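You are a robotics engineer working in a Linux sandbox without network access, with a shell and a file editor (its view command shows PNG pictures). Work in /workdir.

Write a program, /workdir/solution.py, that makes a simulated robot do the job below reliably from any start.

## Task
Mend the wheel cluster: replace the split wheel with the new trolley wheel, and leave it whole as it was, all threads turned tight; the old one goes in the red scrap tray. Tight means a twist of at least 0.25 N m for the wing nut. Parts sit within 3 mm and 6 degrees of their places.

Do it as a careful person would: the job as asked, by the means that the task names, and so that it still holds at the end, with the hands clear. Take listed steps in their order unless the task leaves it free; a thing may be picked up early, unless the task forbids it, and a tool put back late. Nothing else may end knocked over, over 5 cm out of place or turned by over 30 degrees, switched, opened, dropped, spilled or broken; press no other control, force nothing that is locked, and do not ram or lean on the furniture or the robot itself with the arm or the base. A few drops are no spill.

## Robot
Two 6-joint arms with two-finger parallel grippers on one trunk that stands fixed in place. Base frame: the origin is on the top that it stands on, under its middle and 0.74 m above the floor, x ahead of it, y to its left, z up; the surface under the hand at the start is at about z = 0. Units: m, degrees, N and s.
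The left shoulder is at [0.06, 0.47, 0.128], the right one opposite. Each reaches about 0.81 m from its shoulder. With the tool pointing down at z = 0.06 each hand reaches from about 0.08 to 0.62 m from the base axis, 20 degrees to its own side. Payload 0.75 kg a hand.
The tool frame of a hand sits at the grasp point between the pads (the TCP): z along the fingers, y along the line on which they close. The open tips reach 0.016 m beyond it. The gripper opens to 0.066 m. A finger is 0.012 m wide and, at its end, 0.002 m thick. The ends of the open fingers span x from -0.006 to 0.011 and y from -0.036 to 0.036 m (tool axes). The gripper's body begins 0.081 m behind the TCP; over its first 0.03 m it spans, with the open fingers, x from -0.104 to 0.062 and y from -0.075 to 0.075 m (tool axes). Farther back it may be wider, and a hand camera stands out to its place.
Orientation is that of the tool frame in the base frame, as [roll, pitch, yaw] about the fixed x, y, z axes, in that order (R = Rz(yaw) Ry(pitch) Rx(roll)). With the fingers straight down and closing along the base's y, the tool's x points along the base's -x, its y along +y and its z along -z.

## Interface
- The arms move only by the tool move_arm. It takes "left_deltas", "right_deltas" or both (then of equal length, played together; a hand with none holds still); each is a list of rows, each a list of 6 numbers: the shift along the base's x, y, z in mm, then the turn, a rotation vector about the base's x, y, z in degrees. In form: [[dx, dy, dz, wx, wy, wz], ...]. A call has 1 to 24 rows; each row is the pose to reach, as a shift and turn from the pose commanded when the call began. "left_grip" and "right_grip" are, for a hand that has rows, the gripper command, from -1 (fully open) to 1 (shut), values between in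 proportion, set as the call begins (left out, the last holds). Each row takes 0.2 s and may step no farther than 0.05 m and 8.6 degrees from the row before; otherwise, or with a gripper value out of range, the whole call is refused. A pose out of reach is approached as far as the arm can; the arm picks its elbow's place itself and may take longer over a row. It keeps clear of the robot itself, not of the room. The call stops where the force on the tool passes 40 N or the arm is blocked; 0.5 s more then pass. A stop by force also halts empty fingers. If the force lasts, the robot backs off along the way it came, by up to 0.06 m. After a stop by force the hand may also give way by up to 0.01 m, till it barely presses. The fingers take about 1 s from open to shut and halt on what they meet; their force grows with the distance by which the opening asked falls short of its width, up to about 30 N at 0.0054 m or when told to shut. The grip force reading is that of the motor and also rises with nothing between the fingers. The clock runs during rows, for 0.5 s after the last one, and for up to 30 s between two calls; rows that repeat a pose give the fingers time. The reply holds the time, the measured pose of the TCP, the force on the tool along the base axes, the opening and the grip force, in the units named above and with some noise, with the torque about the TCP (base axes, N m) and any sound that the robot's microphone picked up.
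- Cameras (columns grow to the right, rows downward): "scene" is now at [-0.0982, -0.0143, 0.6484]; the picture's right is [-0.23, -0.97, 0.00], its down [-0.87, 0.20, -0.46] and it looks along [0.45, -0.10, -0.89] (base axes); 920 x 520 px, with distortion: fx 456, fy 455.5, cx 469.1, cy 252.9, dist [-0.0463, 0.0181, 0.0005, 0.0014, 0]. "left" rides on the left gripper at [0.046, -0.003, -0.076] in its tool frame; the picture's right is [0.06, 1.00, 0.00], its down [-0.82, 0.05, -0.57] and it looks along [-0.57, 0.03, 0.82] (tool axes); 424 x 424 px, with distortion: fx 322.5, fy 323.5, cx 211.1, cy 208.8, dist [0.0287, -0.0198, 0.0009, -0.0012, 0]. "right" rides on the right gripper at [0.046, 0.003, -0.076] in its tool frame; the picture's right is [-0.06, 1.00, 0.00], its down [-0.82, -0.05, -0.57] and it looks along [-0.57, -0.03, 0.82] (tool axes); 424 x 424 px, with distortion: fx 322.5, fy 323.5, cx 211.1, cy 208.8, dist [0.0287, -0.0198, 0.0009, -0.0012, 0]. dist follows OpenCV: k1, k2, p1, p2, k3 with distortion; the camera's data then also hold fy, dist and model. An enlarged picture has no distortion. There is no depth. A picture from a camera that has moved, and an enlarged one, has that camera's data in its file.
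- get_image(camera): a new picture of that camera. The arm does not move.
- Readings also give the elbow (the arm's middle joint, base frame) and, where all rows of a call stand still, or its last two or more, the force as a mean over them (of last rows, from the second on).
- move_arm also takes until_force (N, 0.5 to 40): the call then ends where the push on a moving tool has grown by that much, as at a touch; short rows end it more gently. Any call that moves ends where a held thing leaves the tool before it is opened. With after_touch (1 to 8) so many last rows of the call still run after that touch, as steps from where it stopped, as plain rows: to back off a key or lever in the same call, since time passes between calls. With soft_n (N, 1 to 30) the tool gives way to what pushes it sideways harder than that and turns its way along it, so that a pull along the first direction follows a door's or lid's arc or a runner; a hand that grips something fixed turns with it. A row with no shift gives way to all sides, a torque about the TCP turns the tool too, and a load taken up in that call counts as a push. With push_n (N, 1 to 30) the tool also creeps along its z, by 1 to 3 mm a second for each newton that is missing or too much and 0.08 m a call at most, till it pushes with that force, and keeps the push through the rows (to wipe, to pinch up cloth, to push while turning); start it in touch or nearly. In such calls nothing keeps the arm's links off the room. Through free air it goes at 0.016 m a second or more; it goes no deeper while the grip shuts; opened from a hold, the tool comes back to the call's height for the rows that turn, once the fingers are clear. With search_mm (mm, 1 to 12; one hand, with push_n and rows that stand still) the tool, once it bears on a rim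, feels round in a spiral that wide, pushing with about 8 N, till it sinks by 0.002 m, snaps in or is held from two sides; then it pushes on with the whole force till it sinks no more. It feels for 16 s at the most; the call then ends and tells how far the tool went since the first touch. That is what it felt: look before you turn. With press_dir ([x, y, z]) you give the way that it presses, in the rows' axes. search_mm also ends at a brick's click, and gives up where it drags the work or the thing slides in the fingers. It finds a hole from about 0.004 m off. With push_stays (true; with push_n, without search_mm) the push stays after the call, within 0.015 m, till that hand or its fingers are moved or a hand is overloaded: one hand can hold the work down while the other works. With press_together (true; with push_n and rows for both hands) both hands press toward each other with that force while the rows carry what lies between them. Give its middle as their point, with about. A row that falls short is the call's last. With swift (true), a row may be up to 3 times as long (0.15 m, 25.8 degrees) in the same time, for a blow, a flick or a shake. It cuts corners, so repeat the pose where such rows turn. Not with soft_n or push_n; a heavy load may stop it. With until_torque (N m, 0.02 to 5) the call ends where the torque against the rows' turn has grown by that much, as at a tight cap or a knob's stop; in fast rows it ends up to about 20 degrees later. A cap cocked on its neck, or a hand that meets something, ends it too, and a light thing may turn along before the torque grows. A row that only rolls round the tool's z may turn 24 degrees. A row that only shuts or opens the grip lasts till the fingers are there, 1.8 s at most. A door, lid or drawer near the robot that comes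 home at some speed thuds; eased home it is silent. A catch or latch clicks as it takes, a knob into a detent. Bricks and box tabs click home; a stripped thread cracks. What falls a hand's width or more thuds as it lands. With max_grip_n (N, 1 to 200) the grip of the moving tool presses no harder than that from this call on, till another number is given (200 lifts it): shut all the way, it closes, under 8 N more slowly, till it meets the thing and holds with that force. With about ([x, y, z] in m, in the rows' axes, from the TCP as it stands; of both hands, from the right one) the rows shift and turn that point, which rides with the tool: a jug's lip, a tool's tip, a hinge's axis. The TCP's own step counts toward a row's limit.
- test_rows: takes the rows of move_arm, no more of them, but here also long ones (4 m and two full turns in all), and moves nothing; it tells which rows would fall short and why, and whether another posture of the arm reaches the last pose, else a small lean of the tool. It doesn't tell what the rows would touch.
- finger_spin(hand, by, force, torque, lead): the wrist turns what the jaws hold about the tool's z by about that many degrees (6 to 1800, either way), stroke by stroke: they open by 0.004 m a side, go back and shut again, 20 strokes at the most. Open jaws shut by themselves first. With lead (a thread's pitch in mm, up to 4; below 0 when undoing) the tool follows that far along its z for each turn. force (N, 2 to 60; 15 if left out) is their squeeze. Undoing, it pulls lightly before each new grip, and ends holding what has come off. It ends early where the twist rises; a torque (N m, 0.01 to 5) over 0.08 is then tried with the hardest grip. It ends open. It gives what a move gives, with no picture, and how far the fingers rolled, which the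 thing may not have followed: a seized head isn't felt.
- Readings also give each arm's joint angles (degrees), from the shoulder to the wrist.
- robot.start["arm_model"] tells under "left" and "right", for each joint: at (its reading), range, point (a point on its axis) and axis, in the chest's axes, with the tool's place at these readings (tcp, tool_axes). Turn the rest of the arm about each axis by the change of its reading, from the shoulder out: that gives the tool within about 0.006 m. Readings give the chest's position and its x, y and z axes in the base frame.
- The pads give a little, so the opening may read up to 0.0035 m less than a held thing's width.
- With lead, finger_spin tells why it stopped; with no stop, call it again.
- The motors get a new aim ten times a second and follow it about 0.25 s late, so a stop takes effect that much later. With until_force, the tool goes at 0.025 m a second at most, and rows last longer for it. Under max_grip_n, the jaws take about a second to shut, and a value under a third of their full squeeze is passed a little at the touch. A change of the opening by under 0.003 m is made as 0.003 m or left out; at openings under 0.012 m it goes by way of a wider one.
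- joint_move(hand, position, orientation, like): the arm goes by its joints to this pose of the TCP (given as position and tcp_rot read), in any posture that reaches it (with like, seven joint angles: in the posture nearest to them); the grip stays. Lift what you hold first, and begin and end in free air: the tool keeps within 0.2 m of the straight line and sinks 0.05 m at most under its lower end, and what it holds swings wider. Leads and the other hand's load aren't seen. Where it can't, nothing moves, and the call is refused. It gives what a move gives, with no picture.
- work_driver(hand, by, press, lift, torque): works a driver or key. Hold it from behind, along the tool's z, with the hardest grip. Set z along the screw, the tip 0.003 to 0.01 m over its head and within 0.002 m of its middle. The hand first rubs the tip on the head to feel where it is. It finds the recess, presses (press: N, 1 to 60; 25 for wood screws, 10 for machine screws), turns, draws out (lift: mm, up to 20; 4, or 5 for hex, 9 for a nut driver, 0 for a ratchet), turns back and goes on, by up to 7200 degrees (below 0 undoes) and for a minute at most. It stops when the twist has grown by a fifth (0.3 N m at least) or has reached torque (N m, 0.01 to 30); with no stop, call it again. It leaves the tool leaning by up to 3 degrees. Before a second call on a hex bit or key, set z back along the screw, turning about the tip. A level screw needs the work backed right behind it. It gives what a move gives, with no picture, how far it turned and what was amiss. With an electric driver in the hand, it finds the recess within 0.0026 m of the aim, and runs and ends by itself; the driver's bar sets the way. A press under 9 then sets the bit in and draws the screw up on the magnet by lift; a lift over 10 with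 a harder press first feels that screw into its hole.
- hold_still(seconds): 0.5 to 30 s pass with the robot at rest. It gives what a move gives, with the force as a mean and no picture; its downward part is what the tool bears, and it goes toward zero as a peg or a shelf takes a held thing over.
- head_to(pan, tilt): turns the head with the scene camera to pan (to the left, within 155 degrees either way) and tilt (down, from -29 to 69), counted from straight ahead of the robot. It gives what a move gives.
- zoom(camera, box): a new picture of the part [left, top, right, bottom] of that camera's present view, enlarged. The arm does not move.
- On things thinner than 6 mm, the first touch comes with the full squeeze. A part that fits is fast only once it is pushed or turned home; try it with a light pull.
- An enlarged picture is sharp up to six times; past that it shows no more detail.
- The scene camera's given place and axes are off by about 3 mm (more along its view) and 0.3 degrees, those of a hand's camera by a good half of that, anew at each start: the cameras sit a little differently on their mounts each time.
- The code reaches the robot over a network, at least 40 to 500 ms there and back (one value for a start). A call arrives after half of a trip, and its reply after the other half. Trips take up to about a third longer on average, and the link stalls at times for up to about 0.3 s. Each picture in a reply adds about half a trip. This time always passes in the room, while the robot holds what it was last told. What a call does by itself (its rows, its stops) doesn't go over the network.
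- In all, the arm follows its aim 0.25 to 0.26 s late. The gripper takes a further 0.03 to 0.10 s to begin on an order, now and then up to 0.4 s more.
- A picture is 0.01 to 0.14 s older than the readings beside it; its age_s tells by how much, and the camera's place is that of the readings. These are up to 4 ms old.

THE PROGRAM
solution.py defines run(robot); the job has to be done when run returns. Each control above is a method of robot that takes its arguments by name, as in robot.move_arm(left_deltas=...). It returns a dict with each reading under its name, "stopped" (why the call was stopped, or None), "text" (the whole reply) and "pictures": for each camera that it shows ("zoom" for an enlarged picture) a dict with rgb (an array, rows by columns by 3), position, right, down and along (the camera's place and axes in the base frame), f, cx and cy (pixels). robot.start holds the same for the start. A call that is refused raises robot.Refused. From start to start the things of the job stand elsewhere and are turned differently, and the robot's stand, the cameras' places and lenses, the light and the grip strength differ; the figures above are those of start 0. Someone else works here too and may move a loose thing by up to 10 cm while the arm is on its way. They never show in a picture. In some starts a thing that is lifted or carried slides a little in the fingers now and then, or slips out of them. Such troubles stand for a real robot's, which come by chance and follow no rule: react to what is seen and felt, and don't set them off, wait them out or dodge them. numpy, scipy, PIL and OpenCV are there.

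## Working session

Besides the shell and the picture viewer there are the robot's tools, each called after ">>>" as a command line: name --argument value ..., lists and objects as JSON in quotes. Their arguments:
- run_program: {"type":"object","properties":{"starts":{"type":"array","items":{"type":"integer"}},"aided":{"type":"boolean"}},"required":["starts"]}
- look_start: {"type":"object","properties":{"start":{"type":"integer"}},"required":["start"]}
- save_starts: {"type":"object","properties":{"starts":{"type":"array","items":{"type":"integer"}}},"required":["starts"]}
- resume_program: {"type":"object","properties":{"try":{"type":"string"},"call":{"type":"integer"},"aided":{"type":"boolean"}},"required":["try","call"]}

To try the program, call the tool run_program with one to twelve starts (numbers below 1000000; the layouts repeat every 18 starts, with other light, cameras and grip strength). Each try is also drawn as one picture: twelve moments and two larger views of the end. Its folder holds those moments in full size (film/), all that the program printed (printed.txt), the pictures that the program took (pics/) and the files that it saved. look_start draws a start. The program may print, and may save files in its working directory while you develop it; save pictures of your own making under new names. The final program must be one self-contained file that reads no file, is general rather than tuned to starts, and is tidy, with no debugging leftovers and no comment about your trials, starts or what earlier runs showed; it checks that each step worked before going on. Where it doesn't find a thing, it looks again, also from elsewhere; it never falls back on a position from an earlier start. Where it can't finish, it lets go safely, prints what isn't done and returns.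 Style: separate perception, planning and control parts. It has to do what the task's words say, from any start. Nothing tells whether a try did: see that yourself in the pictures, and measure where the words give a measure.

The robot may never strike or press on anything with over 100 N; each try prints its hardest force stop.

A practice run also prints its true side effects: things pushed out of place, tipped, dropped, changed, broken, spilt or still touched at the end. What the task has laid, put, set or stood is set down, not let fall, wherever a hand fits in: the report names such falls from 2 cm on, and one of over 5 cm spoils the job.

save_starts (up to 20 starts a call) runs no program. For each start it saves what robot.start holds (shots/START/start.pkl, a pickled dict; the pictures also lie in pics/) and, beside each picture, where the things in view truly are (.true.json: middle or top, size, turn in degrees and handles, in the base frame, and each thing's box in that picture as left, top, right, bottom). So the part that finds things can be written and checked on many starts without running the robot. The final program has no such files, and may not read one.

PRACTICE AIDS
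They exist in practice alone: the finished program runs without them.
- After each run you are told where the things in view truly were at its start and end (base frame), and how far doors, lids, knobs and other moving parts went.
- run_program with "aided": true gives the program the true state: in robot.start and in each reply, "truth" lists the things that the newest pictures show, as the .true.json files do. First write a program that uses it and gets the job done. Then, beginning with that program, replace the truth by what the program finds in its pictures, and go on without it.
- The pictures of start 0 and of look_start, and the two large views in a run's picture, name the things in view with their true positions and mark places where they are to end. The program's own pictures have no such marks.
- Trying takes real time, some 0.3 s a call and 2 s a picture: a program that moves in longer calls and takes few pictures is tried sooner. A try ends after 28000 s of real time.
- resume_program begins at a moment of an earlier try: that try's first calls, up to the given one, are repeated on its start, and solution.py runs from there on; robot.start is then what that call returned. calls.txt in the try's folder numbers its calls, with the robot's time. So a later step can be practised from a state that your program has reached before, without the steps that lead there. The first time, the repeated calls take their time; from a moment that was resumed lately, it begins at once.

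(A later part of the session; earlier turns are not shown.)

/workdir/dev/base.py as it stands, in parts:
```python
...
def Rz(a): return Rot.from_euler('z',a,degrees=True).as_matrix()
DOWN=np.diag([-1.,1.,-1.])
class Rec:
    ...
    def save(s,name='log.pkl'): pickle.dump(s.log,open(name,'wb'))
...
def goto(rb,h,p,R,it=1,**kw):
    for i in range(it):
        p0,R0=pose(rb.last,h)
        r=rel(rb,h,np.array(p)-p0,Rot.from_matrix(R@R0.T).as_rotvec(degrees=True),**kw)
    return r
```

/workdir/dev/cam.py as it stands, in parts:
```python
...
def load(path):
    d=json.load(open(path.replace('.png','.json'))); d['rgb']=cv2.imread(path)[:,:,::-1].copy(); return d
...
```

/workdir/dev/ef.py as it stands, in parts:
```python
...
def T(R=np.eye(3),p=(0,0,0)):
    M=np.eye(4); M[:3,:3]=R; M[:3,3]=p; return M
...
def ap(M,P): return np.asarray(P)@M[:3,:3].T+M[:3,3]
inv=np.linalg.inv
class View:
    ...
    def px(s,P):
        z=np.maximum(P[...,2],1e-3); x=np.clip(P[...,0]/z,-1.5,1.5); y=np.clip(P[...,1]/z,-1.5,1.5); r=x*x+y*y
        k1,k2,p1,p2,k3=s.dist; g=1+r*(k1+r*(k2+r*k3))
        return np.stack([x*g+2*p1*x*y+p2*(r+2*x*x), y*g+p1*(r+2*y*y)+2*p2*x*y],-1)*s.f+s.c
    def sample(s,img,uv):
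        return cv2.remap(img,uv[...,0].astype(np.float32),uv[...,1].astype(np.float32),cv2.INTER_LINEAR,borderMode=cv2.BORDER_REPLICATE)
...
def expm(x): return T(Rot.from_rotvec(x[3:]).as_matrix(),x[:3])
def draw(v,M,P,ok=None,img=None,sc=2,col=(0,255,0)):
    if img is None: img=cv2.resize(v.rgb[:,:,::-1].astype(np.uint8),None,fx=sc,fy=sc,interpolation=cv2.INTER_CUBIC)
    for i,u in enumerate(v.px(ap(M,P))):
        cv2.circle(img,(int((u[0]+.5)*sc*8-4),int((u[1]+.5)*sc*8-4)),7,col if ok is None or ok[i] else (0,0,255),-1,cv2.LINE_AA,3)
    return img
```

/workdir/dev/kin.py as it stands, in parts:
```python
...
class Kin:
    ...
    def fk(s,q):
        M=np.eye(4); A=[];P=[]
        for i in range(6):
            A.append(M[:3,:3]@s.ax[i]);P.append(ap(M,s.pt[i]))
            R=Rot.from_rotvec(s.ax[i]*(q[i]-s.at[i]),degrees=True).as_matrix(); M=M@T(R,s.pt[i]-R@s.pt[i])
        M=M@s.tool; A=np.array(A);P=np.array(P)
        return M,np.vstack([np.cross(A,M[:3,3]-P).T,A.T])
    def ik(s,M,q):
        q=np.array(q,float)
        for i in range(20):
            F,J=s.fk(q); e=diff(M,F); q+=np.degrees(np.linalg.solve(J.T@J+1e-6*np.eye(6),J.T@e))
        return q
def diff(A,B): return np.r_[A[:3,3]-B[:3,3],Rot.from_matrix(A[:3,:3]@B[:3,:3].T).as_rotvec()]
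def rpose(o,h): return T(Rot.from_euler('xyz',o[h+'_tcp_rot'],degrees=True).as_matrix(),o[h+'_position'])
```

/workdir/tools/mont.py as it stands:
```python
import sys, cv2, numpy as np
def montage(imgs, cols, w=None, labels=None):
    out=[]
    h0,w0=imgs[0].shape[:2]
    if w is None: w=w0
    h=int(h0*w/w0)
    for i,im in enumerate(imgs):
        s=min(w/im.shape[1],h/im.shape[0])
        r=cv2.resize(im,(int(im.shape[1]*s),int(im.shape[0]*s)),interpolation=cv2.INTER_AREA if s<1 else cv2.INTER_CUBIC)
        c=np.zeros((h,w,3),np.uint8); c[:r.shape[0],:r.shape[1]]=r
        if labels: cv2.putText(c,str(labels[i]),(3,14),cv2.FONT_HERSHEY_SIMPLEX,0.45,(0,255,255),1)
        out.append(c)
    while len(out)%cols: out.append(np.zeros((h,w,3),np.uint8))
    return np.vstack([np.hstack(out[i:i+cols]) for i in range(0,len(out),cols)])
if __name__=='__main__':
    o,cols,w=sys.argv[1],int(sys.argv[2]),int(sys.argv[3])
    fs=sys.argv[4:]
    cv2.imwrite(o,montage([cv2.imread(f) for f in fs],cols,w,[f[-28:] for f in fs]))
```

View /workdir/view/a.png

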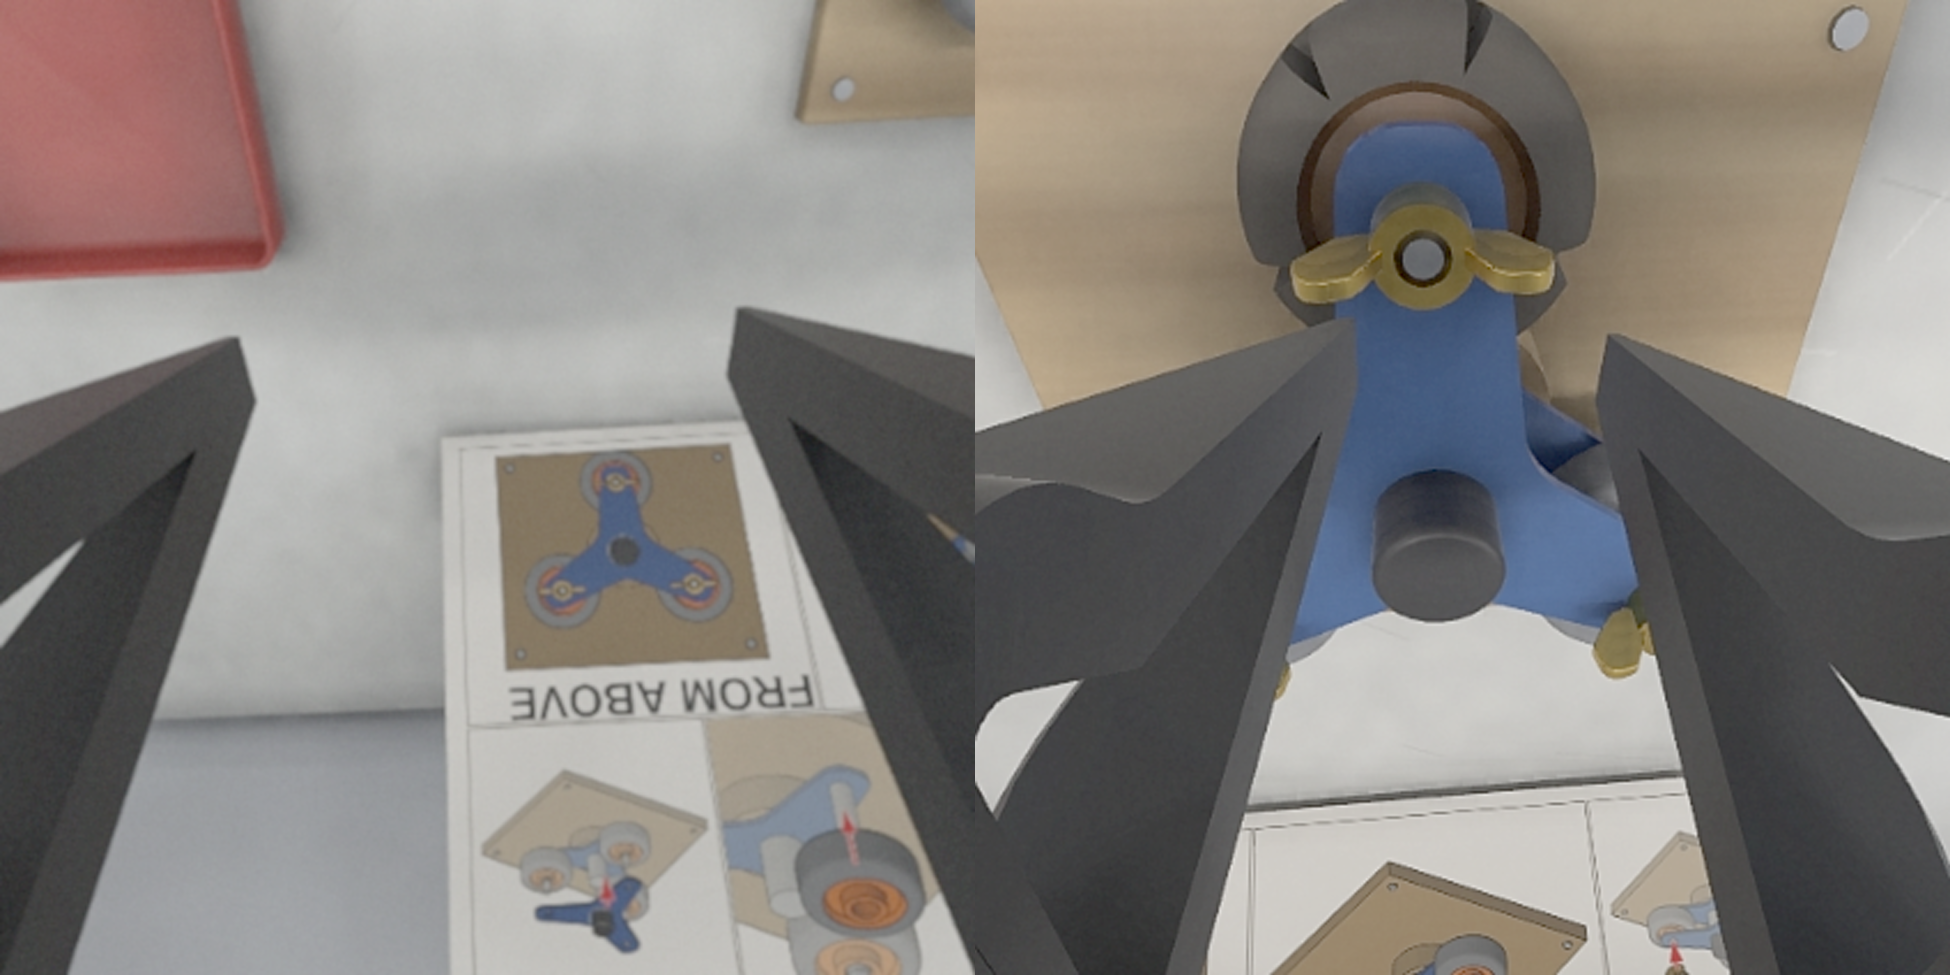

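```bash
cd /workdir; cat > dev/fing.py <<'E'
import sys; sys.path.insert(0,'/workdir/dev'); sys.path.insert(0,'/workdir/tools')
from kin import *
from ef import *
import pickle
from mont import montage
from scipy.optimize import least_squares
np.set_printoptions(precision=2,suppress=True,linewidth=160)
def model(g,h=0.033):
    xa,xb,zt,kb,ka,m,th=g; P=[];Tn=[]
    for s in (1,-1):
        for a,b,n in [((xa,s*h,zt),(xb,s*h,zt),8),((xb,s*h,zt),(xb-kb*.045,s*h,zt-.045),20),((xa,s*(h+th),zt),(xa+ka*.018,s*(h+th+m*.018),zt-.018),14)]:
            a=np.array(a);b=np.array(b); t=np.linspace(.15,.85,n); P.append(a+t[:,None]*(b-a)); Tn.append(np.tile((b-a)/np.linalg.norm(b-a)*s*(-1 if n==14 else 1),(n,1)))
    return np.vstack(P),np.vstack(Tn)
def meas(v,M,P,Tn,reach):
    uv=v.px(ap(M,P)); t=v.px(ap(M,P+Tn*1e-4))-uv; n=np.stack([-t[:,1],t[:,0]],1); n/=np.linalg.norm(n,axis=1,keepdims=True)
    s=np.arange(-reach-1,reach+1.01,.5); f=v.sample(v.maps[...,1].copy(),uv[:,None]+s[None,:,None]*n[:,None])
    g=f[:,4:]-f[:,:-4]; k=np.argmax(g,1); off=s[2:-2][k]; ok=g.max(1)>.08
    s2=np.arange(-2,2.01,0.5)
    c=v.sample(v.smooth,uv[:,None]+(off[:,None]+s2)[:,:,None]*n[:,None])
    d=c[:,0]-c[:,-1]; pr=(c*d[:,None]).sum(2); gg=np.maximum(pr[:,:-1]-pr[:,1:],0)**2
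    off=off+(gg*(s2[:-1]+.25)).sum(1)/(gg.sum(1)+1e-9)
    return uv+off[:,None]*n,n,ok&(uv>3).all(1)&(uv<420).all(1)
vs=[]
for s in range(18):
    d=pickle.load(open(f'shots/{s}/start.pkl','rb'))
    for h in ('left','right'):
        v=View(d['pictures'][h]); vs.append((v,inv(v.pose)@rpose(d,h),s,h))
g=np.array([.006,-.004,.016,.2,.2,.3,.002]); X=np.zeros((len(vs),6))
sg=np.r_[[.0015]*3,[.003]*3]
for reach in (14,10,6,3,2):
    P,Tn=model(g); obs=[meas(v,M@expm(x),P,Tn,reach) for (v,M,_,_),x in zip(vs,X)]
    def f(p):
        P,_=model(p[:7]); X=p[7:].reshape(-1,6); out=[(X/sg).ravel()*.5,[(p[6]-.002)*300,(p[4]-p[3])*10]]
        for (v,M,_,_),x,(q,n,ok) in zip(vs,X,obs): out.append(((v.px(ap(M@expm(x),P[ok]))-q[ok])*n[ok]).sum(1))
        return np.concatenate(out)
    r=least_squares(f,np.r_[g,X.ravel()],loss='soft_l1',f_scale=reach/5,x_scale=np.r_[[.001]*3,[.05]*3,.001,np.tile(sg,len(vs))],max_nfev=8)
    g=r.x[:7]; X=r.x[7:].reshape(-1,6); print(g*1000,np.median(np.abs(r.fun)))
for (v,M,s,h),x in zip(vs,X): print(s,h,'given',inv(M)[:3,3]*1000,'true',inv(M@expm(x))[:3,3]*1000,np.degrees(x[3:]))
P,Tn=model(g)
cv2.imwrite('view/a.png',montage([draw(v,M@expm(x),P,o[2]) for (v,M,_,_),x,o in list(zip(vs,X,obs))[::13]],3,600))
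E
time python3 dev/fing.py
```

```text
[  7.88  -1.64  16.39 172.02 209.98 312.51   2.94] 0.4230112545291993
[  8.07  -1.61  16.79 169.31 231.   317.16   2.9 ] 0.22703467262800836
[  8.27  -1.59  16.75 169.12 237.47 305.21   2.03] 0.14094305288392928
[  8.88  -1.36  16.88 168.54 247.85 256.1    0.64] 0.07785510360556902
[  8.78  -1.38  16.89 168.59 252.47 239.11   0.94] 0.07224972516507264
0 left given [ 47.26  -2.66 -75.83] true [ 46.99  -2.52 -76.02] [-0.54 -0.11  0.12]
0 right given [ 46.62   2.09 -75.39] true [ 45.62   2.52 -76.64] [ 0.37  0.11 -0.06]
1 left given [ 47.36  -2.9  -76.02] true [ 48.06  -3.36 -77.14] [-0.33 -0.09  0.1 ]
1 right given [ 46.3    2.17 -75.48] true [ 46.56   2.74 -75.17] [ 0.3   0.04 -0.11]
2 left given [ 47.36  -2.11 -75.82] true [ 47.52  -2.58 -76.1 ] [-0.17 -0.05  0.01]
2 right given [ 47.02   2.51 -75.3 ] true [ 46.27   2.14 -74.02] [ 0.25  0.12 -0.02]
3 left given [ 45.93  -2.08 -75.71] true [ 44.22  -3.69 -72.01] [ 0.22 -0.07  0.41]
3 right given [ 47.16   3.45 -75.02] true [ 48.24   2.77 -75.57] [ 0.31 -0.18  0.14]
4 left given [ 45.23  -2.51 -75.92] true [ 43.68  -1.89 -71.48] [ 0.    0.59 -0.11]
4 right given [ 46.63   3.24 -75.11] true [ 45.15   2.69 -73.49] [0.43 0.05 0.04]
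5 left given [ 45.86  -2.25 -75.74] true [ 47.3   -2.47 -75.98] [-0.04 -0.01  0.06]
5 right given [ 46.65   3.22 -75.13] true [ 45.41  -1.29 -72.26] [0.05 0.04 0.96]
6 left given [ 45.32  -2.55 -75.92] true [ 47.41  -4.17 -73.98] [-0.52 -0.   -0.05]
6 right given [ 46.66   3.51 -75.34] true [ 47.67   1.92 -75.89] [ 0.36 -0.11 -0.07]
7 left given [ 47.52  -3.19 -75.61] true [ 47.35  -2.72 -75.39] [ 0.01 -0.03  0.05]
7 right given [ 46.39   1.48 -75.07] true [ 46.61   1.29 -74.19] [ 0.15 -0.02 -0.18]
8 left given [ 47.53  -2.97 -75.89] true [ 49.75  -2.95 -77.24] [-0.35 -0.34 -0.  ]
8 right given [ 46.56   2.39 -75.63] true [ 47.8    2.9  -75.39] [ 0.73 -0.05 -0.02]
9 left given [ 45.43  -1.77 -75.81] true [ 46.5   -2.91 -74.88] [-0.2   0.02 -0.  ]
9 right given [ 46.79   3.62 -75.19] true [ 44.63   2.07 -74.82] [ 0.31  0.08 -0.12]
10 left given [ 45.16  -2.24 -75.33] true [ 46.16  -0.71 -74.96] [0.11 0.12 0.16]
10 right given [ 46.71   3.17 -74.52] true [ 45.25   2.15 -76.56] [0.21 0.09 0.14]
11 left given [ 45.69  -3.55 -75.91] true [ 47.93  -3.07 -78.43] [-0.24 -0.14 -0.05]
11 right given [ 45.74   3.17 -74.6 ] true [ 46.74   3.44 -74.46] [ 0.52  0.06 -0.02]
12 left given [ 47.55  -3.89 -75.53] true [ 45.66  -1.59 -76.89] [-0.29  0.04  0.02]
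12 right given [ 45.7    1.77 -74.98] true [ 45.67   2.62 -74.28] [ 0.34  0.04 -0.02]
13 left given [ 47.02  -1.79 -75.6 ] true [ 44.54  -2.46 -74.87] [-0.31  0.37 -0.05]
13 right given [ 47.29   2.76 -75.33] true [ 45.4    1.14 -73.03] [0.15 0.2  0.07]
14 left given [ 47.76  -3.21 -75.62] true [ 46.93  -1.58 -76.74] [ 0.02 -0.06 -0.03]
14 right given [ 46.22   1.86 -75.09] true [ 48.58   2.59 -77.27] [ 0.12 -0.16  0.02]
15 left given [ 47.19  -2.52 -75.98] true [ 47.75  -2.98 -76.66] [-0.41 -0.21  0.15]
15 right given [ 46.83   2.48 -75.11] true [ 46.59   2.69 -75.49] [ 0.26 -0.01  0.07]
16 left given [ 47.92  -2.52 -75.49] true [ 45.92  -2.32 -76.73] [-0.19  0.19 -0.18]
16 right given [ 46.53   1.68 -75.2 ] true [ 48.29   1.31 -76.27] [-0.18 -0.08 -0.22]
17 left given [ 45.49  -3.45 -75.91] true [ 43.42  -1.56 -73.05] [-0.01  0.5  -0.08]
17 right given [ 45.79   3.04 -75.19] true [ 47.01   4.32 -79.34] [ 0.5  -0.11 -0.13]
real	0m24.942s
user	0m31.287s
sys	0m0.628s
```

View /workdir/view/a.png

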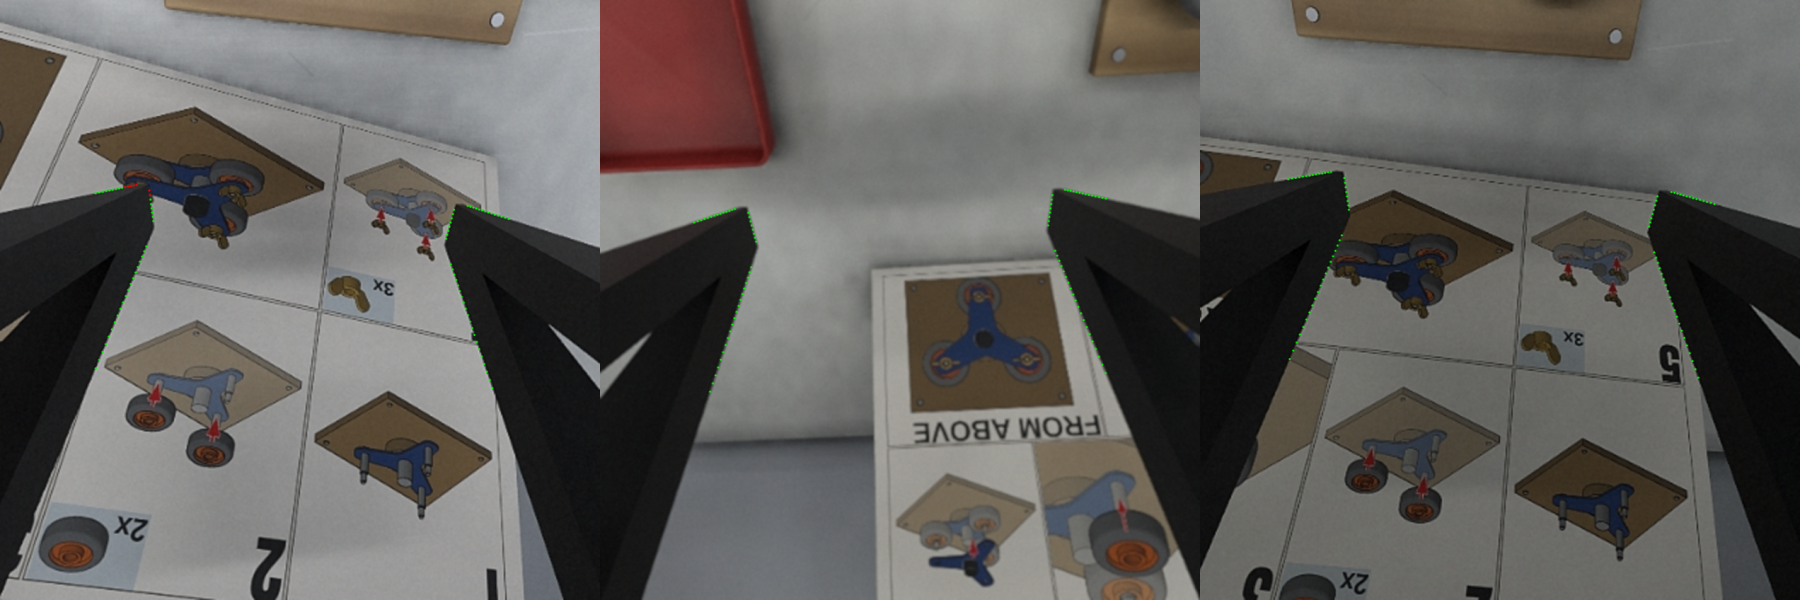

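```bash
cd /workdir; python3 - <<'E'
import pickle,numpy as np,sys
sys.path.insert(0,'dev')
from kin import *
np.set_printoptions(precision=2,suppress=True,linewidth=190)
for q,tool,cam,true,F,Mo in pickle.load(open('dev/cal003.pkl','rb')):
    M=inv(tool)@cam; print(q,M[:3,3]*1000,Rot.from_matrix(M[:3,:3]).as_euler('xyz',degrees=True))
E
```

```text
[74.8, 11.9, 0.0, 80.0, -0.2, 88.0, 74.8] [ 45.44  -2.33 -75.76] [-35.1    0.08  86.47]
[73.5, 12.4, 0.0, 87.8, 0.1, 79.3, 73.5] [ 45.67  -2.46 -75.76] [-35.09  -0.    86.46]
[73.5, 15.3, 0.0, 91.8, -0.1, 72.8, 73.5] [ 45.44  -2.43 -75.65] [-35.02   0.06  86.49]
[73.4, 13.6, 0.0, 87.0, -0.1, 79.5, 73.3] [ 44.93  -2.55 -75.96] [-35.02   0.06  86.55]
[69.7, 7.8, 0.0, 97.1, 0.2, 75.2, 29.3] [ 46.07  -1.54 -75.82] [-35.06   0.01  86.47]
[63.4, 7.2, 0.0, 97.9, 0.4, 75.1, -16.7] [ 46.41  -1.64 -75.91] [-35.07  -0.01  86.49]
[59.0, 11.6, 0.0, 92.0, 0.1, 76.6, -61.1] [ 47.09  -2.38 -75.7 ] [-35.12  -0.05  86.55]
[58.3, 19.7, 0.0, 80.1, 0.0, 80.3, -101.9] [ 47.69  -3.18 -75.79] [-35.16  -0.05  86.47]
[60.9, 27.0, 0.0, 68.5, 0.0, 84.7, -139.3] [ 47.4   -3.5  -75.96] [-35.16  -0.01  86.56]
[61.6, 8.7, 0.0, 96.0, -0.2, 75.1, -38.4] [ 47.15  -1.72 -75.81] [-35.11  -0.08  86.49]
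[74.0, 13.8, 0.0, 87.7, -0.3, 77.8, 74.3] [ 45.35  -2.25 -75.58] [-35.11   0.03  86.53]
[73.2, 22.0, 0.0, 76.5, 0.0, 81.6, 113.4] [ 45.23  -3.08 -75.8 ] [-35.1    0.08  86.49]
[69.9, 28.9, 0.0, 65.5, -0.2, 85.9, 150.2] [ 45.82  -3.79 -75.92] [-35.13   0.07  86.52]
[66.5, 29.8, 0.0, 63.5, -0.2, 86.2, 175.0] [ 46.23  -3.77 -75.47] [-35.17  -0.03  86.57]
```

```bash
cd /workdir; cat > dev/an3.py <<'E'
import sys; sys.path.insert(0,'/workdir/dev')
from kin import *
import pickle
np.set_printoptions(precision=2,suppress=True,linewidth=190)
log=pickle.load(open('runs/003_start6/log.pkl','rb')); st=log[0][2]; K=Kin(st,'left')
cal=pickle.load(open('dev/cal003.pkl','rb'))
from scipy.optimize import least_squares
from ef import expm
mount=T(Rot.from_euler('xyz',[-35.1,0,86.5],degrees=True).as_matrix(),[.0463,-.00265,-.0758])
for mode in (0,1):
  def f(x):
    out=[]
    for q,tool,cam,true,F,Mo in cal:
        if mode: tool=cam@inv(mount)
        q=K.ik(tool,np.array(q)[K.k])
        e=diff(true,T(p=x[12:15]/1000)@K.fk(q+x[:6])[0]@expm(x[6:12]/1000)@mount); out.append(np.r_[e[:3]*1000,np.degrees(e[3:])*2])
    return np.array(out)
  r=least_squares(lambda x:np.r_[f(x).ravel(),x[:6]*.05,x[6:9]*.1,x[9:12]*.05,x[12:15]*.1],np.zeros(15))
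  print(r.x); print(f(r.x)/[1,1,1,2,2,2])
E
python3 dev/an3.py
```

```text
[ 1.23  0.06  0.25 -5.22  1.95 -1.9   1.01 -1.94  0.74 -1.87  1.77  0.11  3.15 -5.3  -0.94]
[[-0.19  0.03 -0.21  0.05  0.02 -0.03]
 [-0.2  -0.2  -0.02 -0.01  0.03  0.03]
 [ 0.16  0.02 -0.18  0.01  0.05  0.06]
 [ 0.28 -0.04 -0.12  0.02  0.11 -0.07]
 [ 0.15  0.31 -0.04 -0.06  0.04  0.04]
 [-0.06 -0.24  0.13 -0.03 -0.02  0.03]
 [-0.11 -0.08  0.23 -0.07  0.01 -0.02]
 [ 0.02  0.02  0.51  0.    0.01  0.05]
 [ 0.03  0.1   0.3  -0.01 -0.01 -0.02]
 [ 0.03  0.03 -0.16 -0.06  0.02  0.03]
 [-0.11  0.15 -0.06 -0.02  0.02 -0.04]
 [ 0.17 -0.06 -0.16  0.05  0.02  0.  ]
 [-0.11 -0.02 -0.06  0.    0.04 -0.01]
 [-0.03 -0.09 -0.17  0.06 -0.06 -0.04]]
[ 1.42  0.08  0.28 -5.25  1.86 -1.7   0.9  -1.96  0.61 -1.85  1.96  0.1   3.3  -5.05 -0.78]
[[-0.13  0.03 -0.18  0.01  0.05 -0.07]
 [ 0.09 -0.09  0.01  0.04  0.05 -0.01]
 [ 0.25  0.08 -0.05 -0.   -0.01  0.04]
 [-0.14  0.16 -0.29 -0.    0.05 -0.04]
 [ 0.1   0.02 -0.06 -0.05  0.05  0.01]
 [-0.17  0.03  0.02 -0.04  0.01  0.01]
 [ 0.19  0.01  0.31 -0.05  0.01  0.03]
 [-0.02 -0.31  0.47  0.01 -0.01  0.01]
 [-0.09  0.25  0.1  -0.   -0.01  0.02]
 [-0.13 -0.06 -0.18 -0.04 -0.01  0.01]
 [-0.11  0.04  0.14  0.    0.05 -0.02]
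 [ 0.15 -0.16 -0.18  0.04  0.   -0.02]
 [-0.12  0.03 -0.22  0.01  0.01 -0.01]
 [ 0.16 -0.09  0.1   0.03 -0.01  0.02]]
```

```bash
cd /workdir; cat > solution.py <<'E'
import sys; sys.path.insert(0,'/workdir/dev')
from base import *
from kin import *
def run(robot):
    np.set_printoptions(precision=2,suppress=True,linewidth=190)
    rb=Rec(robot); st=robot.start; K=Kin(st,'left')
    goto(rb,'right',[0.2,-0.3,0.25],DOWN)
    cmd=rpose(st,'left'); cmd[:3,:3]=DOWN; cmd[2,3]+=0.003
    def send(Ms):
        nonlocal cmd
        rows=[list(np.r_[diff(M,cmd)[:3]*1000,np.degrees(diff(M,cmd)[3:])]) for M in Ms]
        o=rb.move_arm(left_deltas=rows); cmd=Ms[-1]
        q=np.array(o['left_joint angles'])[K.k]; F,J=K.fk(q); q2=K.ik(rpose(o,'left'),q)
        w=-F[:3,2]*0.2; Jw=J[:3]+np.cross(J[3:].T,w).T
        tau=Jw.T@o['left_contact_force']; tm=J[3:].T@o['left_moment']
        print('q',q2,'cmd-q',K.ik(cmd,q)-q2,'tau',tau[:3],tm[3:],[k for k in o if 'mean' in k]); return o
    def lin(M,n,hold=3):
        d=diff(M,cmd); c=cmd.copy()
        return send([T(Rot.from_rotvec(d[3:]*min(1,i/n)).as_matrix()@c[:3,:3],c[:3,3]+d[:3]*min(1,i/n)) for i in range(1,n+1+hold)])
    M0=T(DOWN,[.22,.08,.16]); o=lin(M0,10); print(o['text'])
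    q0=K.ik(M0,np.array(o['left_joint angles'])[K.k])
    amp=np.array([.3,1,.7,.4,.4,.3])*np.array([1,1,-1,1,1,1])
    for a in list(np.arange(0,2.1,.5))+list(np.arange(1.75,-2.1,-.25))+list(np.arange(-1.75,2.1,.25)):
        print('%5.2f'%a,end=' '); lin(K.fk(q0+a*amp)[0],1)
    def dither():
        c=cmd.copy(); q=K.ik(c,np.array(rb.last['left_joint angles'])[K.k])
        for s in (1,-1): lin(K.fk(q+s*amp*2.5)[0],3)
        lin(c,1)
    for yaw in (-90,-180,-90,0):
        print('yaw',yaw); lin(T(Rz(yaw)@DOWN,M0[:3,3]),12); dither()
    print('creep')
    lin(K.fk(q0+3*amp)[0],3)
    for t in (1,3,10):
        o=rb.hold_still(seconds=t); print(o['left_position'],o['left_tcp_rot'],o['left_contact_force'])
    rb.save()
E
```

```text
(no output)
```

>>> run_program --starts '[6]'

```text
start 6: the program ran to its end; ended at 107 s after 59 calls; force stops 0; side effects: none; picture: runs/004_start6/film.png
truly, at the start (base frame, m): trolley wheel middle [0.27, 0.013, 0.047], turned -90.0 degrees; trolley wheel middle [0.27, 0.117, 0.047], turned -90.0 degrees; trolley wheel middle [0.185, -0.141, 0.014], turned 123.0 degrees; star plate middle [0.225, 0.065, 0.073], turned -90.0 degrees; wing nut middle [0.27, 0.013, 0.075], turned -90.0 degrees; wing nut middle [0.27, 0.117, 0.075], turned -90.0 degrees; wing nut middle [0.18, 0.065, 0.075], turned -90.0 degrees; split wheel middle [0.18, 0.065, 0.047], turned -90.0 degrees; red scrap tray top [0.304, -0.303, 0.004], turned -90.0 degrees; scrap tray middle [0.304, -0.303, 0.015], turned -90.0 degrees; wheel cluster leaflet middle [0.561, 0.029, 0.133], turned -89.0 degrees
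truly, at the end (base frame, m): trolley wheel middle [0.27, 0.013, 0.047], turned -90.0 degrees; trolley wheel middle [0.27, 0.117, 0.047], turned -90.0 degrees; trolley wheel middle [0.185, -0.141, 0.014], turned 123.0 degrees; star plate middle [0.225, 0.065, 0.073], turned -90.0 degrees; wing nut middle [0.27, 0.013, 0.075], turned -90.0 degrees; wing nut middle [0.27, 0.117, 0.075], turned -90.0 degrees; wing nut middle [0.18, 0.065, 0.075], turned -90.0 degrees; split wheel middle [0.18, 0.065, 0.047], turned -90.0 degrees; red scrap tray top [0.304, -0.303, 0.004], turned -90.0 degrees; scrap tray middle [0.304, -0.303, 0.015], turned -90.0 degrees; wheel cluster leaflet middle [0.561, 0.029, 0.133], turned -89.0 degrees
 force', 'right_mean force']
yaw -180
q [  67.73   12.86   85.98   -0.04   82.23 -112.11] cmd-q [-0.04  0.09  0.15  0.01 -1.32 -0.24] tau [-0.61 -0.83  1.  ] [ 0.07 -0.1   0.05] ['left_mean force', 'right_mean force']
q [  68.32   15.25   84.53    0.9    83.26 -111.9 ] cmd-q [ 0.12  0.2  -0.15  0.06 -1.36  0.3 ] tau [-0.2  -1.25  1.43] [-0.07 -0.09 -0.01] ['left_mean force', 'right_mean force']
q [  67.07   12.56   86.75   -0.83   81.76 -112.75] cmd-q [-0.14 -2.11  1.13 -0.21 -1.85 -0.36] tau [ 0.66  2.01 -1.22] [0.04 0.21 0.02] ['left_mean force', 'right_mean force']
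q [  67.62   12.78   86.05   -0.28   82.25 -112.39] cmd-q [ 0.06  0.17  0.08  0.24 -1.34  0.03] tau [-0.1  -1.23  1.3 ] [-0.1  -0.22  0.01] ['left_mean force', 'right_mean force']
yaw -90
q [ 67.56  12.99  85.85   0.57  81.89 -23.07] cmd-q [ 0.13 -0.02  0.26 -0.59 -0.92  0.71] tau [-0.07 -0.62 -0.41] [-0.01  0.03 -0.04] ['left_mean force', 'right_mean force']
q [ 68.06  14.67  85.18   1.48  82.42 -22.28] cmd-q [ 0.37  0.8  -0.82 -0.49 -0.45  0.67] tau [ 0.09 -1.03  0.95] [-0.07  0.01 -0.02] ['left_mean force', 'right_mean force']
q [ 67.    12.    87.49  -0.53  80.98 -22.96] cmd-q [-0.07 -1.53  0.36 -0.48 -1.01 -0.15] tau [-0.09  1.93 -1.25] [0.06 0.21 0.04] ['left_mean force', 'right_mean force']
q [ 67.36  12.42  86.48   0.44  81.87 -22.85] cmd-q [ 0.33  0.55 -0.38 -0.46 -0.9   0.49] tau [-0.36 -0.9   1.51] [-0.08 -0.21 -0.04] ['left_mean force', 'right_mean force']
yaw 0
q [67.69 12.51 86.36  0.   81.23 67.35] cmd-q [-0.02  0.45 -0.26  0.04 -0.29  0.28] tau [ 0.26 -0.17 -0.38] [-0.   -0.02 -0.01] ['left_mean force', 'right_mean force']
q [68.42 14.68 85.25  0.86 82.13 68.42] cmd-q [-0.    0.79 -0.89  0.18 -0.19 -0.05] tau [ 0.18 -1.46  1.29] [-0.05 -0.16 -0.01] ['left_mean force', 'right_mean force']
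q [67.34 11.85 87.78 -0.96 80.4  67.26] cmd-q [-0.42 -1.38  0.07 -0.   -0.46 -0.39] tau [ 0.11  2.54 -0.94] [0.05 0.1  0.01] ['left_mean force', 'right_mean force']
q [67.69 11.94 87.38 -0.22 80.8  67.48] cmd-q [-0.02  1.03 -1.28  0.26  0.14  0.14] tau [-0.63 -0.23  1.92] [-0.05 -0.19 -0.03] ['left_mean force', 'right_mean force']
creep
q [68.58 15.07 85.14  1.02 82.   68.65] cmd-q [-0.01  0.9  -1.14  0.22  0.14 -0.13] tau [-0.27 -0.98  1.35] [-0.09 -0.21 -0.03] ['left_mean force', 'right_mean force']
[0.2112, 0.0746, 0.1497] [178.4, -1.7, -179.8] [-2.8, 8.3, -2.7]
[0.2108, 0.0741, 0.1499] [178.4, -1.7, -179.8] [-1.6, 6.3, -1.6]
[0.2105, 0.0733, 0.1499] [178.4, -1.7, -179.8] [-0.9, 3.5, -1.1]
```

```bash
cd /workdir; sed -n '1,200p' runs/004*/printed.txt | grep -v -e '^right' -e chest | cut -c1-170
```

```text
q [67.5  14.31 86.11 -0.06 81.39 67.36] cmd-q [ 0.17 -1.34 -0.01  0.1  -0.45  0.26] tau [-0.37  2.11 -1.31] [ 0.01  0.21 -0.04] ['left_mean force', 'right_mean force']
time: 4.9
left_position: [0.2211, 0.0815, 0.1501]
left_tcp_rot: [178.3, -0.6, 179.9]
left_contact_force: [5.9, -12.0, 2.0]
left_mean force: [5.23, -11.98, 1.71]
left_moment: [0.19, 0.1, -0.04]
left_opening: 0.066
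left_gripper_force: 0.0
left_joint angles: [67.5, 14.3, 0.0, 86.1, 0.0, 81.4, 67.3]
left_elbow: [0.1099, 0.348, 0.4039]
left joints allow a turn about the tool's z of: [240.0, -100.0]
head pan, tilt: [-17.5, 62.2]
 0.00 q [67.52 14.26 86.18 -0.06 81.37 67.28] cmd-q [ 0.15 -1.29 -0.08  0.1  -0.42  0.34] tau [-0.03  2.14 -1.09] [ 0.    0.23 -0.  ] ['left_mean force', 'right_mean forc
 0.50 q [67.73 14.26 86.07  0.06 81.74 67.46] cmd-q [ 0.09 -0.8  -0.32  0.19 -0.6   0.31] tau [-0.43  1.06  1.14] [-0.03 -0.24 -0.03] ['left_mean force', 'right_mean forc
 1.00 q [67.94 14.19 86.14  0.1  81.66 67.67] cmd-q [ 0.03 -0.22 -0.74  0.34 -0.31  0.25] tau [-0.11  0.69  0.39] [-0.02  0.04 -0.01] ['left_mean force', 'right_mean forc
 1.50 q [68.03 14.18 86.01  0.6  81.66 67.78] cmd-q [ 0.09  0.29 -0.96  0.05 -0.12  0.29] tau [0.17 0.23 1.29] [-0.05 -0.18 -0.03] ['left_mean force', 'right_mean force']
 2.00 q [68.07 14.18 85.89  0.86 81.67 67.67] cmd-q [ 0.2   0.78 -1.19 -0.02  0.07  0.55] tau [-0.05 -0.5   1.5 ] [-0.05 -0.09 -0.03] ['left_mean force', 'right_mean forc
 1.75 q [68.06 14.27 85.52  0.86 81.96 67.67] cmd-q [ 0.14  0.45 -0.64 -0.11 -0.32  0.48] tau [-0.23 -0.4   1.78] [-0.05 -0.22  0.01] ['left_mean force', 'right_mean forc
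 1.50 q [68.14 14.27 85.5   0.54 81.96 67.8 ] cmd-q [-0.02  0.2  -0.44  0.1  -0.42  0.27] tau [-0.4  -0.08  0.64] [ 0.07 -0.19 -0.02] ['left_mean force', 'right_mean forc
 1.25 q [68.13 14.27 85.51  0.58 81.85 67.78] cmd-q [-0.08 -0.05 -0.28 -0.04 -0.41  0.22] tau [-0.62 -0.08 -0.65] [0.06 0.22 0.03] ['left_mean force', 'right_mean force']
 1.00 q [68.12 14.25 85.54  0.58 81.85 67.78] cmd-q [-0.15 -0.28 -0.13 -0.14 -0.5   0.15] tau [-0.1   0.98 -0.1 ] [ 0.07  0.09 -0.02] ['left_mean force', 'right_mean forc
 0.75 q [68.11 14.22 85.6   0.58 81.81 67.77] cmd-q [-0.22 -0.5  -0.03 -0.24 -0.57  0.08] tau [ 0.24  0.58 -0.44] [ 0.02 -0.08  0.02] ['left_mean force', 'right_mean forc
 0.50 q [68.12 14.24 85.61  0.13 81.82 67.84] cmd-q [-0.29 -0.77  0.15  0.11 -0.67 -0.07] tau [-0.03  1.26 -1.03] [ 0.05  0.18 -0.  ] ['left_mean force', 'right_mean forc
 0.25 q [68.1  14.17 86.08  0.03 81.38 67.84] cmd-q [-0.35 -0.95 -0.15  0.11 -0.34 -0.15] tau [ 0.14  1.53 -1.28] [0.05 0.19 0.05] ['left_mean force', 'right_mean force']
 0.00 q [68.06 14.14 86.15  0.03 81.35 67.8 ] cmd-q [-0.39 -1.17 -0.05  0.01 -0.4  -0.18] tau [ 0.22  1.7  -1.15] [0.08 0.08 0.04] ['left_mean force', 'right_mean force']
-0.25 q [67.91 14.06 86.24  0.03 81.33 67.65] cmd-q [-0.31 -1.34  0.03 -0.09 -0.49 -0.11] tau [ 0.08  1.93 -0.58] [ 0.01 -0.13  0.01] ['left_mean force', 'right_mean forc
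-0.50 q [67.75 13.95 86.27 -0.2  81.43 67.54] cmd-q [-0.23 -1.48  0.18  0.04 -0.69 -0.06] tau [ 0.34  2.01 -1.27] [-0.07  0.21 -0.01] ['left_mean force', 'right_mean forc
-0.75 q [67.7  13.57 86.71 -0.33 80.89 67.51] cmd-q [-0.25 -1.35 -0.08  0.07 -0.24 -0.11] tau [ 0.06  1.91 -1.29] [ 0.07  0.18 -0.  ] ['left_mean force', 'right_mean forc
-1.00 q [67.67 13.51 86.73 -0.33 80.92 67.48] cmd-q [-0.3  -1.54  0.07 -0.03 -0.38 -0.16] tau [ 0.64  2.21 -1.  ] [0.04 0.21 0.03] ['left_mean force', 'right_mean force']
-1.25 q [67.58 13.29 86.82 -0.38 80.93 67.5 ] cmd-q [-0.28 -1.57  0.16 -0.07 -0.48 -0.25] tau [-0.13  2.37 -0.94] [ 0.06 -0.08  0.03] ['left_mean force', 'right_mean forc
-1.50 q [67.49 12.96 87.07 -0.63 80.8  67.35] cmd-q [-0.26 -1.49  0.09  0.07 -0.45 -0.18] tau [ 0.2   2.25 -1.38] [-0.02  0.19  0.02] ['left_mean force', 'right_mean forc
-1.75 q [67.35 12.74 87.23 -0.59 80.76 67.31] cmd-q [-0.2  -1.52  0.1  -0.07 -0.52 -0.21] tau [ 0.35  2.51 -0.96] [-0.02  0.11  0.04] ['left_mean force', 'right_mean forc
-2.00 q [67.31 12.21 87.66 -0.62 80.41 67.18] cmd-q [-0.24 -1.24 -0.16 -0.14 -0.26 -0.15] tau [-0.01  1.92 -1.29] [0.06 0.18 0.01] ['left_mean force', 'right_mean force']
-1.75 q [67.35 12.15 87.73 -0.72 80.36 67.23] cmd-q [-0.2  -0.93 -0.41  0.06 -0.12 -0.13] tau [-0.04  1.69 -0.92] [0.06 0.08 0.01] ['left_mean force', 'right_mean force']
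-1.50 q [67.35 12.12 87.75 -0.72 80.37 67.23] cmd-q [-0.13 -0.65 -0.6   0.16 -0.03 -0.06] tau [-0.25  1.28 -0.4 ] [ 0.04  0.17 -0.01] ['left_mean force', 'right_mean forc
-1.25 q [67.34 12.12 87.75 -0.49 80.36 67.28] cmd-q [-0.04 -0.4  -0.78  0.03  0.09 -0.03] tau [-0.18  0.73  0.73] [-0.04 -0.14  0.02] ['left_mean force', 'right_mean forc
-1.00 q [67.45 12.06 87.74 -0.57 80.62 67.3 ] cmd-q [-0.07 -0.09 -0.94  0.21 -0.07  0.02] tau [-0.25  0.89  1.55] [ 0.04 -0.21  0.03] ['left_mean force', 'right_mean forc
-0.75 q [67.6  12.05 87.67 -0.53 80.6  67.44] cmd-q [-0.15  0.16 -1.04  0.27  0.05 -0.05] tau [-0.63  0.26  1.41] [ 0.07 -0.12 -0.01] ['left_mean force', 'right_mean forc
-0.50 q [67.58 12.09 87.27 -0.34 81.04 67.49] cmd-q [-0.06  0.38 -0.82  0.18 -0.3  -0.02] tau [-0.21 -0.27  1.36] [-0.05 -0.12 -0.04] ['left_mean force', 'right_mean forc
-0.25 q [67.63 12.08 87.22 -0.3  81.   67.43] cmd-q [-0.03  0.63 -0.94  0.24 -0.16  0.12] tau [-0.01 -0.82  1.51] [-0.05 -0.08 -0.06] ['left_mean force', 'right_mean forc
 0.00 q [67.73 12.17 87.07 -0.3  81.08 67.53] cmd-q [-0.05  0.8  -0.97  0.34 -0.13  0.09] tau [-0.01 -0.78  1.15] [-0.03  0.04 -0.04] ['left_mean force', 'right_mean forc
 0.25 q [67.86 12.55 86.55 -0.1  81.51 67.53] cmd-q [-0.11  0.67 -0.62  0.24 -0.47  0.17] tau [ 0.27 -1.25  1.25] [-0.05 -0.14 -0.04] ['left_mean force', 'right_mean forc
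 0.50 q [67.86 12.73 86.46 -0.04 81.55 67.52] cmd-q [-0.03  0.74 -0.71  0.28 -0.4   0.26] tau [-0.4  -1.88  1.19] [-0.06 -0.09 -0.07] ['left_mean force', 'right_mean forc
 0.75 q [67.94 12.87 86.34 -0.08 81.62 67.6 ] cmd-q [-0.04  0.85 -0.76  0.42 -0.37  0.24] tau [ 0.2  -1.52  1.04] [-0.02  0.04 -0.02] ['left_mean force', 'right_mean forc
 1.00 q [68.04 13.19 86.28  0.22 81.7  67.75] cmd-q [-0.07  0.78 -0.88  0.22 -0.35  0.17] tau [-0.03 -0.7   1.97] [-0.08 -0.21 -0.02] ['left_mean force', 'right_mean forc
 1.25 q [68.1  13.35 86.11  0.22 81.71 67.71] cmd-q [-0.05  0.87 -0.88  0.32 -0.27  0.28] tau [-0.6  -1.14  1.68] [-0.04 -0.22 -0.02] ['left_mean force', 'right_mean forc
 1.50 q [68.23 13.53 86.05  0.19 81.68 67.85] cmd-q [-0.1   0.94 -1.    0.46 -0.14  0.22] tau [ 0.08 -1.31  0.63] [-0.07  0.01 -0.04] ['left_mean force', 'right_mean forc
 1.75 q [68.21 13.94 85.68  0.49 81.98 68.08] cmd-q [-0.02  0.78 -0.8   0.25 -0.33  0.06] tau [-0.33 -1.11  1.37] [-0.02 -0.16 -0.04] ['left_mean force', 'right_mean forc
 2.00 q [68.28 14.15 85.55  0.46 81.99 68.25] cmd-q [-0.    0.82 -0.85  0.38 -0.24 -0.03] tau [ 0.15 -1.39  1.21] [-0.07 -0.08 -0.03] ['left_mean force', 'right_mean forc
yaw -90
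q [ 67.69  14.11  85.72   0.52  81.83 -22.33] cmd-q [-0.   -1.14  0.38 -0.53 -0.86 -0.03] tau [ 0.67  1.72 -0.58] [-0.06 -0.06  0.04] ['left_mean force', 'right_mean forc
q [ 68.01  15.    84.83   1.49  82.65 -22.22] cmd-q [ 0.42  0.46 -0.47 -0.51 -0.68  0.62] tau [ 0.05 -1.38  1.57] [-0.07 -0.18  0.02] ['left_mean force', 'right_mean forc
q [ 66.94  12.19  87.31  -0.39  81.15 -23.44] cmd-q [-0.   -1.72  0.54 -0.62 -1.18  0.34] tau [ 0.23  2.38 -0.93] [0.04 0.22 0.04] ['left_mean force', 'right_mean force']
q [ 67.5   12.41  86.56   0.17  81.68 -22.57] cmd-q [ 0.19  0.55 -0.46 -0.18 -0.71  0.22] tau [ 0.   -1.05  1.69] [-0.06 -0.21 -0.03] ['left_mean force', 'right_mean forc
yaw -180
q [  67.73   12.86   85.98   -0.04   82.23 -112.11] cmd-q [-0.04  0.09  0.15  0.01 -1.32 -0.24] tau [-0.61 -0.83  1.  ] [ 0.07 -0.1   0.05] ['left_mean force', 'right_mea
q [  68.32   15.25   84.53    0.9    83.26 -111.9 ] cmd-q [ 0.12  0.2  -0.15  0.06 -1.36  0.3 ] tau [-0.2  -1.25  1.43] [-0.07 -0.09 -0.01] ['left_mean force', 'right_mea
q [  67.07   12.56   86.75   -0.83   81.76 -112.75] cmd-q [-0.14 -2.11  1.13 -0.21 -1.85 -0.36] tau [ 0.66  2.01 -1.22] [0.04 0.21 0.02] ['left_mean force', 'right_mean f
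q [  67.62   12.78   86.05   -0.28   82.25 -112.39] cmd-q [ 0.06  0.17  0.08  0.24 -1.34  0.03] tau [-0.1  -1.23  1.3 ] [-0.1  -0.22  0.01] ['left_mean force', 'right_mea
yaw -90
q [ 67.56  12.99  85.85   0.57  81.89 -23.07] cmd-q [ 0.13 -0.02  0.26 -0.59 -0.92  0.71] tau [-0.07 -0.62 -0.41] [-0.01  0.03 -0.04] ['left_mean force', 'right_mean forc
q [ 68.06  14.67  85.18   1.48  82.42 -22.28] cmd-q [ 0.37  0.8  -0.82 -0.49 -0.45  0.67] tau [ 0.09 -1.03  0.95] [-0.07  0.01 -0.02] ['left_mean force', 'right_mean forc
q [ 67.    12.    87.49  -0.53  80.98 -22.96] cmd-q [-0.07 -1.53  0.36 -0.48 -1.01 -0.15] tau [-0.09  1.93 -1.25] [0.06 0.21 0.04] ['left_mean force', 'right_mean force']
q [ 67.36  12.42  86.48   0.44  81.87 -22.85] cmd-q [ 0.33  0.55 -0.38 -0.46 -0.9   0.49] tau [-0.36 -0.9   1.51] [-0.08 -0.21 -0.04] ['left_mean force', 'right_mean forc
yaw 0
q [67.69 12.51 86.36  0.   81.23 67.35] cmd-q [-0.02  0.45 -0.26  0.04 -0.29  0.28] tau [ 0.26 -0.17 -0.38] [-0.   -0.02 -0.01] ['left_mean force', 'right_mean force']
q [68.42 14.68 85.25  0.86 82.13 68.42] cmd-q [-0.    0.79 -0.89  0.18 -0.19 -0.05] tau [ 0.18 -1.46  1.29] [-0.05 -0.16 -0.01] ['left_mean force', 'right_mean force']
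q [67.34 11.85 87.78 -0.96 80.4  67.26] cmd-q [-0.42 -1.38  0.07 -0.   -0.46 -0.39] tau [ 0.11  2.54 -0.94] [0.05 0.1  0.01] ['left_mean force', 'right_mean force']
q [67.69 11.94 87.38 -0.22 80.8  67.48] cmd-q [-0.02  1.03 -1.28  0.26  0.14  0.14] tau [-0.63 -0.23  1.92] [-0.05 -0.19 -0.03] ['left_mean force', 'right_mean force']
creep
q [68.58 15.07 85.14  1.02 82.   68.65] cmd-q [-0.01  0.9  -1.14  0.22  0.14 -0.13] tau [-0.27 -0.98  1.35] [-0.09 -0.21 -0.03] ['left_mean force', 'right_mean force']
[0.2112, 0.0746, 0.1497] [178.4, -1.7, -179.8] [-2.8, 8.3, -2.7]
[0.2108, 0.0741, 0.1499] [178.4, -1.7, -179.8] [-1.6, 6.3, -1.6]
[0.2105, 0.0733, 0.1499] [178.4, -1.7, -179.8] [-0.9, 3.5, -1.1]
```

```bash
cd /workdir; cat > solution.py <<'E'
import sys; sys.path.insert(0,'/workdir/dev')
from base import *
from kin import *
def run(robot):
    np.set_printoptions(precision=2,suppress=True,linewidth=190)
    rb=Rec(robot); st=robot.start; K=Kin(st,'left')
    goto(rb,'right',[0.2,-0.3,0.25],DOWN)
    cmd=T(DOWN,[.22,.08,.16])
    o=rb.joint_move(hand='left',position=list(cmd[:3,3]),orientation=[180,0,180]); print(o['time'],o['left_position'],o['left_tcp_rot'],o['left_contact_force'])
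    def Q(): return K.ik(rpose(rb.last,'left'),np.array(rb.last['left_joint angles'])[K.k])
    print('after jm',K.ik(cmd,Q())-Q())
    def send(Ms):
        nonlocal cmd
        rows=[list(np.r_[diff(M,cmd)[:3]*1000,np.degrees(diff(M,cmd)[3:])]) for M in Ms]
        o=rb.move_arm(left_deltas=rows); cmd=Ms[-1]
    sag=np.array([-.1,-.3,-.42,.13,-.3,0.02]); band=np.array([.1,1.13,.46,.15,.1,.18])
    def go(M,hold=2):
        q=Q(); qt=K.ik(M,q); d=qt-q; s=np.where(np.abs(d)>.04,np.sign(d),0)
        e=diff(M,K.fk(q)[0]); n=int(max(1,np.ceil(np.linalg.norm(e[:3])/.01),np.ceil(np.degrees(np.linalg.norm(e[3:]))/8)))
        send([K.fk(q+d*min(1,i/n)+sag+band*s)[0] for i in range(1,n+1+hold)]+[K.fk(qt+sag)[0]])
        q2=Q(); e=diff(rpose(rb.last,'left'),M)
        print('d',d,'err',q2-qt,'mm',e[:3]*1000)
        sag[:]-=np.where(s!=0,.4*(q2-qt),0); band[:]-=.15*s*(q2-qt)
    rng=np.random.default_rng(0); M0=cmd.copy()
    for i in range(8):
        M=T(DOWN,M0[:3,3]+rng.uniform(-.012,.012,3)); print()
        for j in range(4): go(M)
        M[2,3]-=.006; go(M)
    print(sag,band)
    for yaw in (-90,-180):
        M=T(Rz(yaw)@DOWN,M0[:3,3]); print()
        for j in range(3): go(M)
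    print(sag,band)
    rb.save()
E
```

```text
(no output)
```

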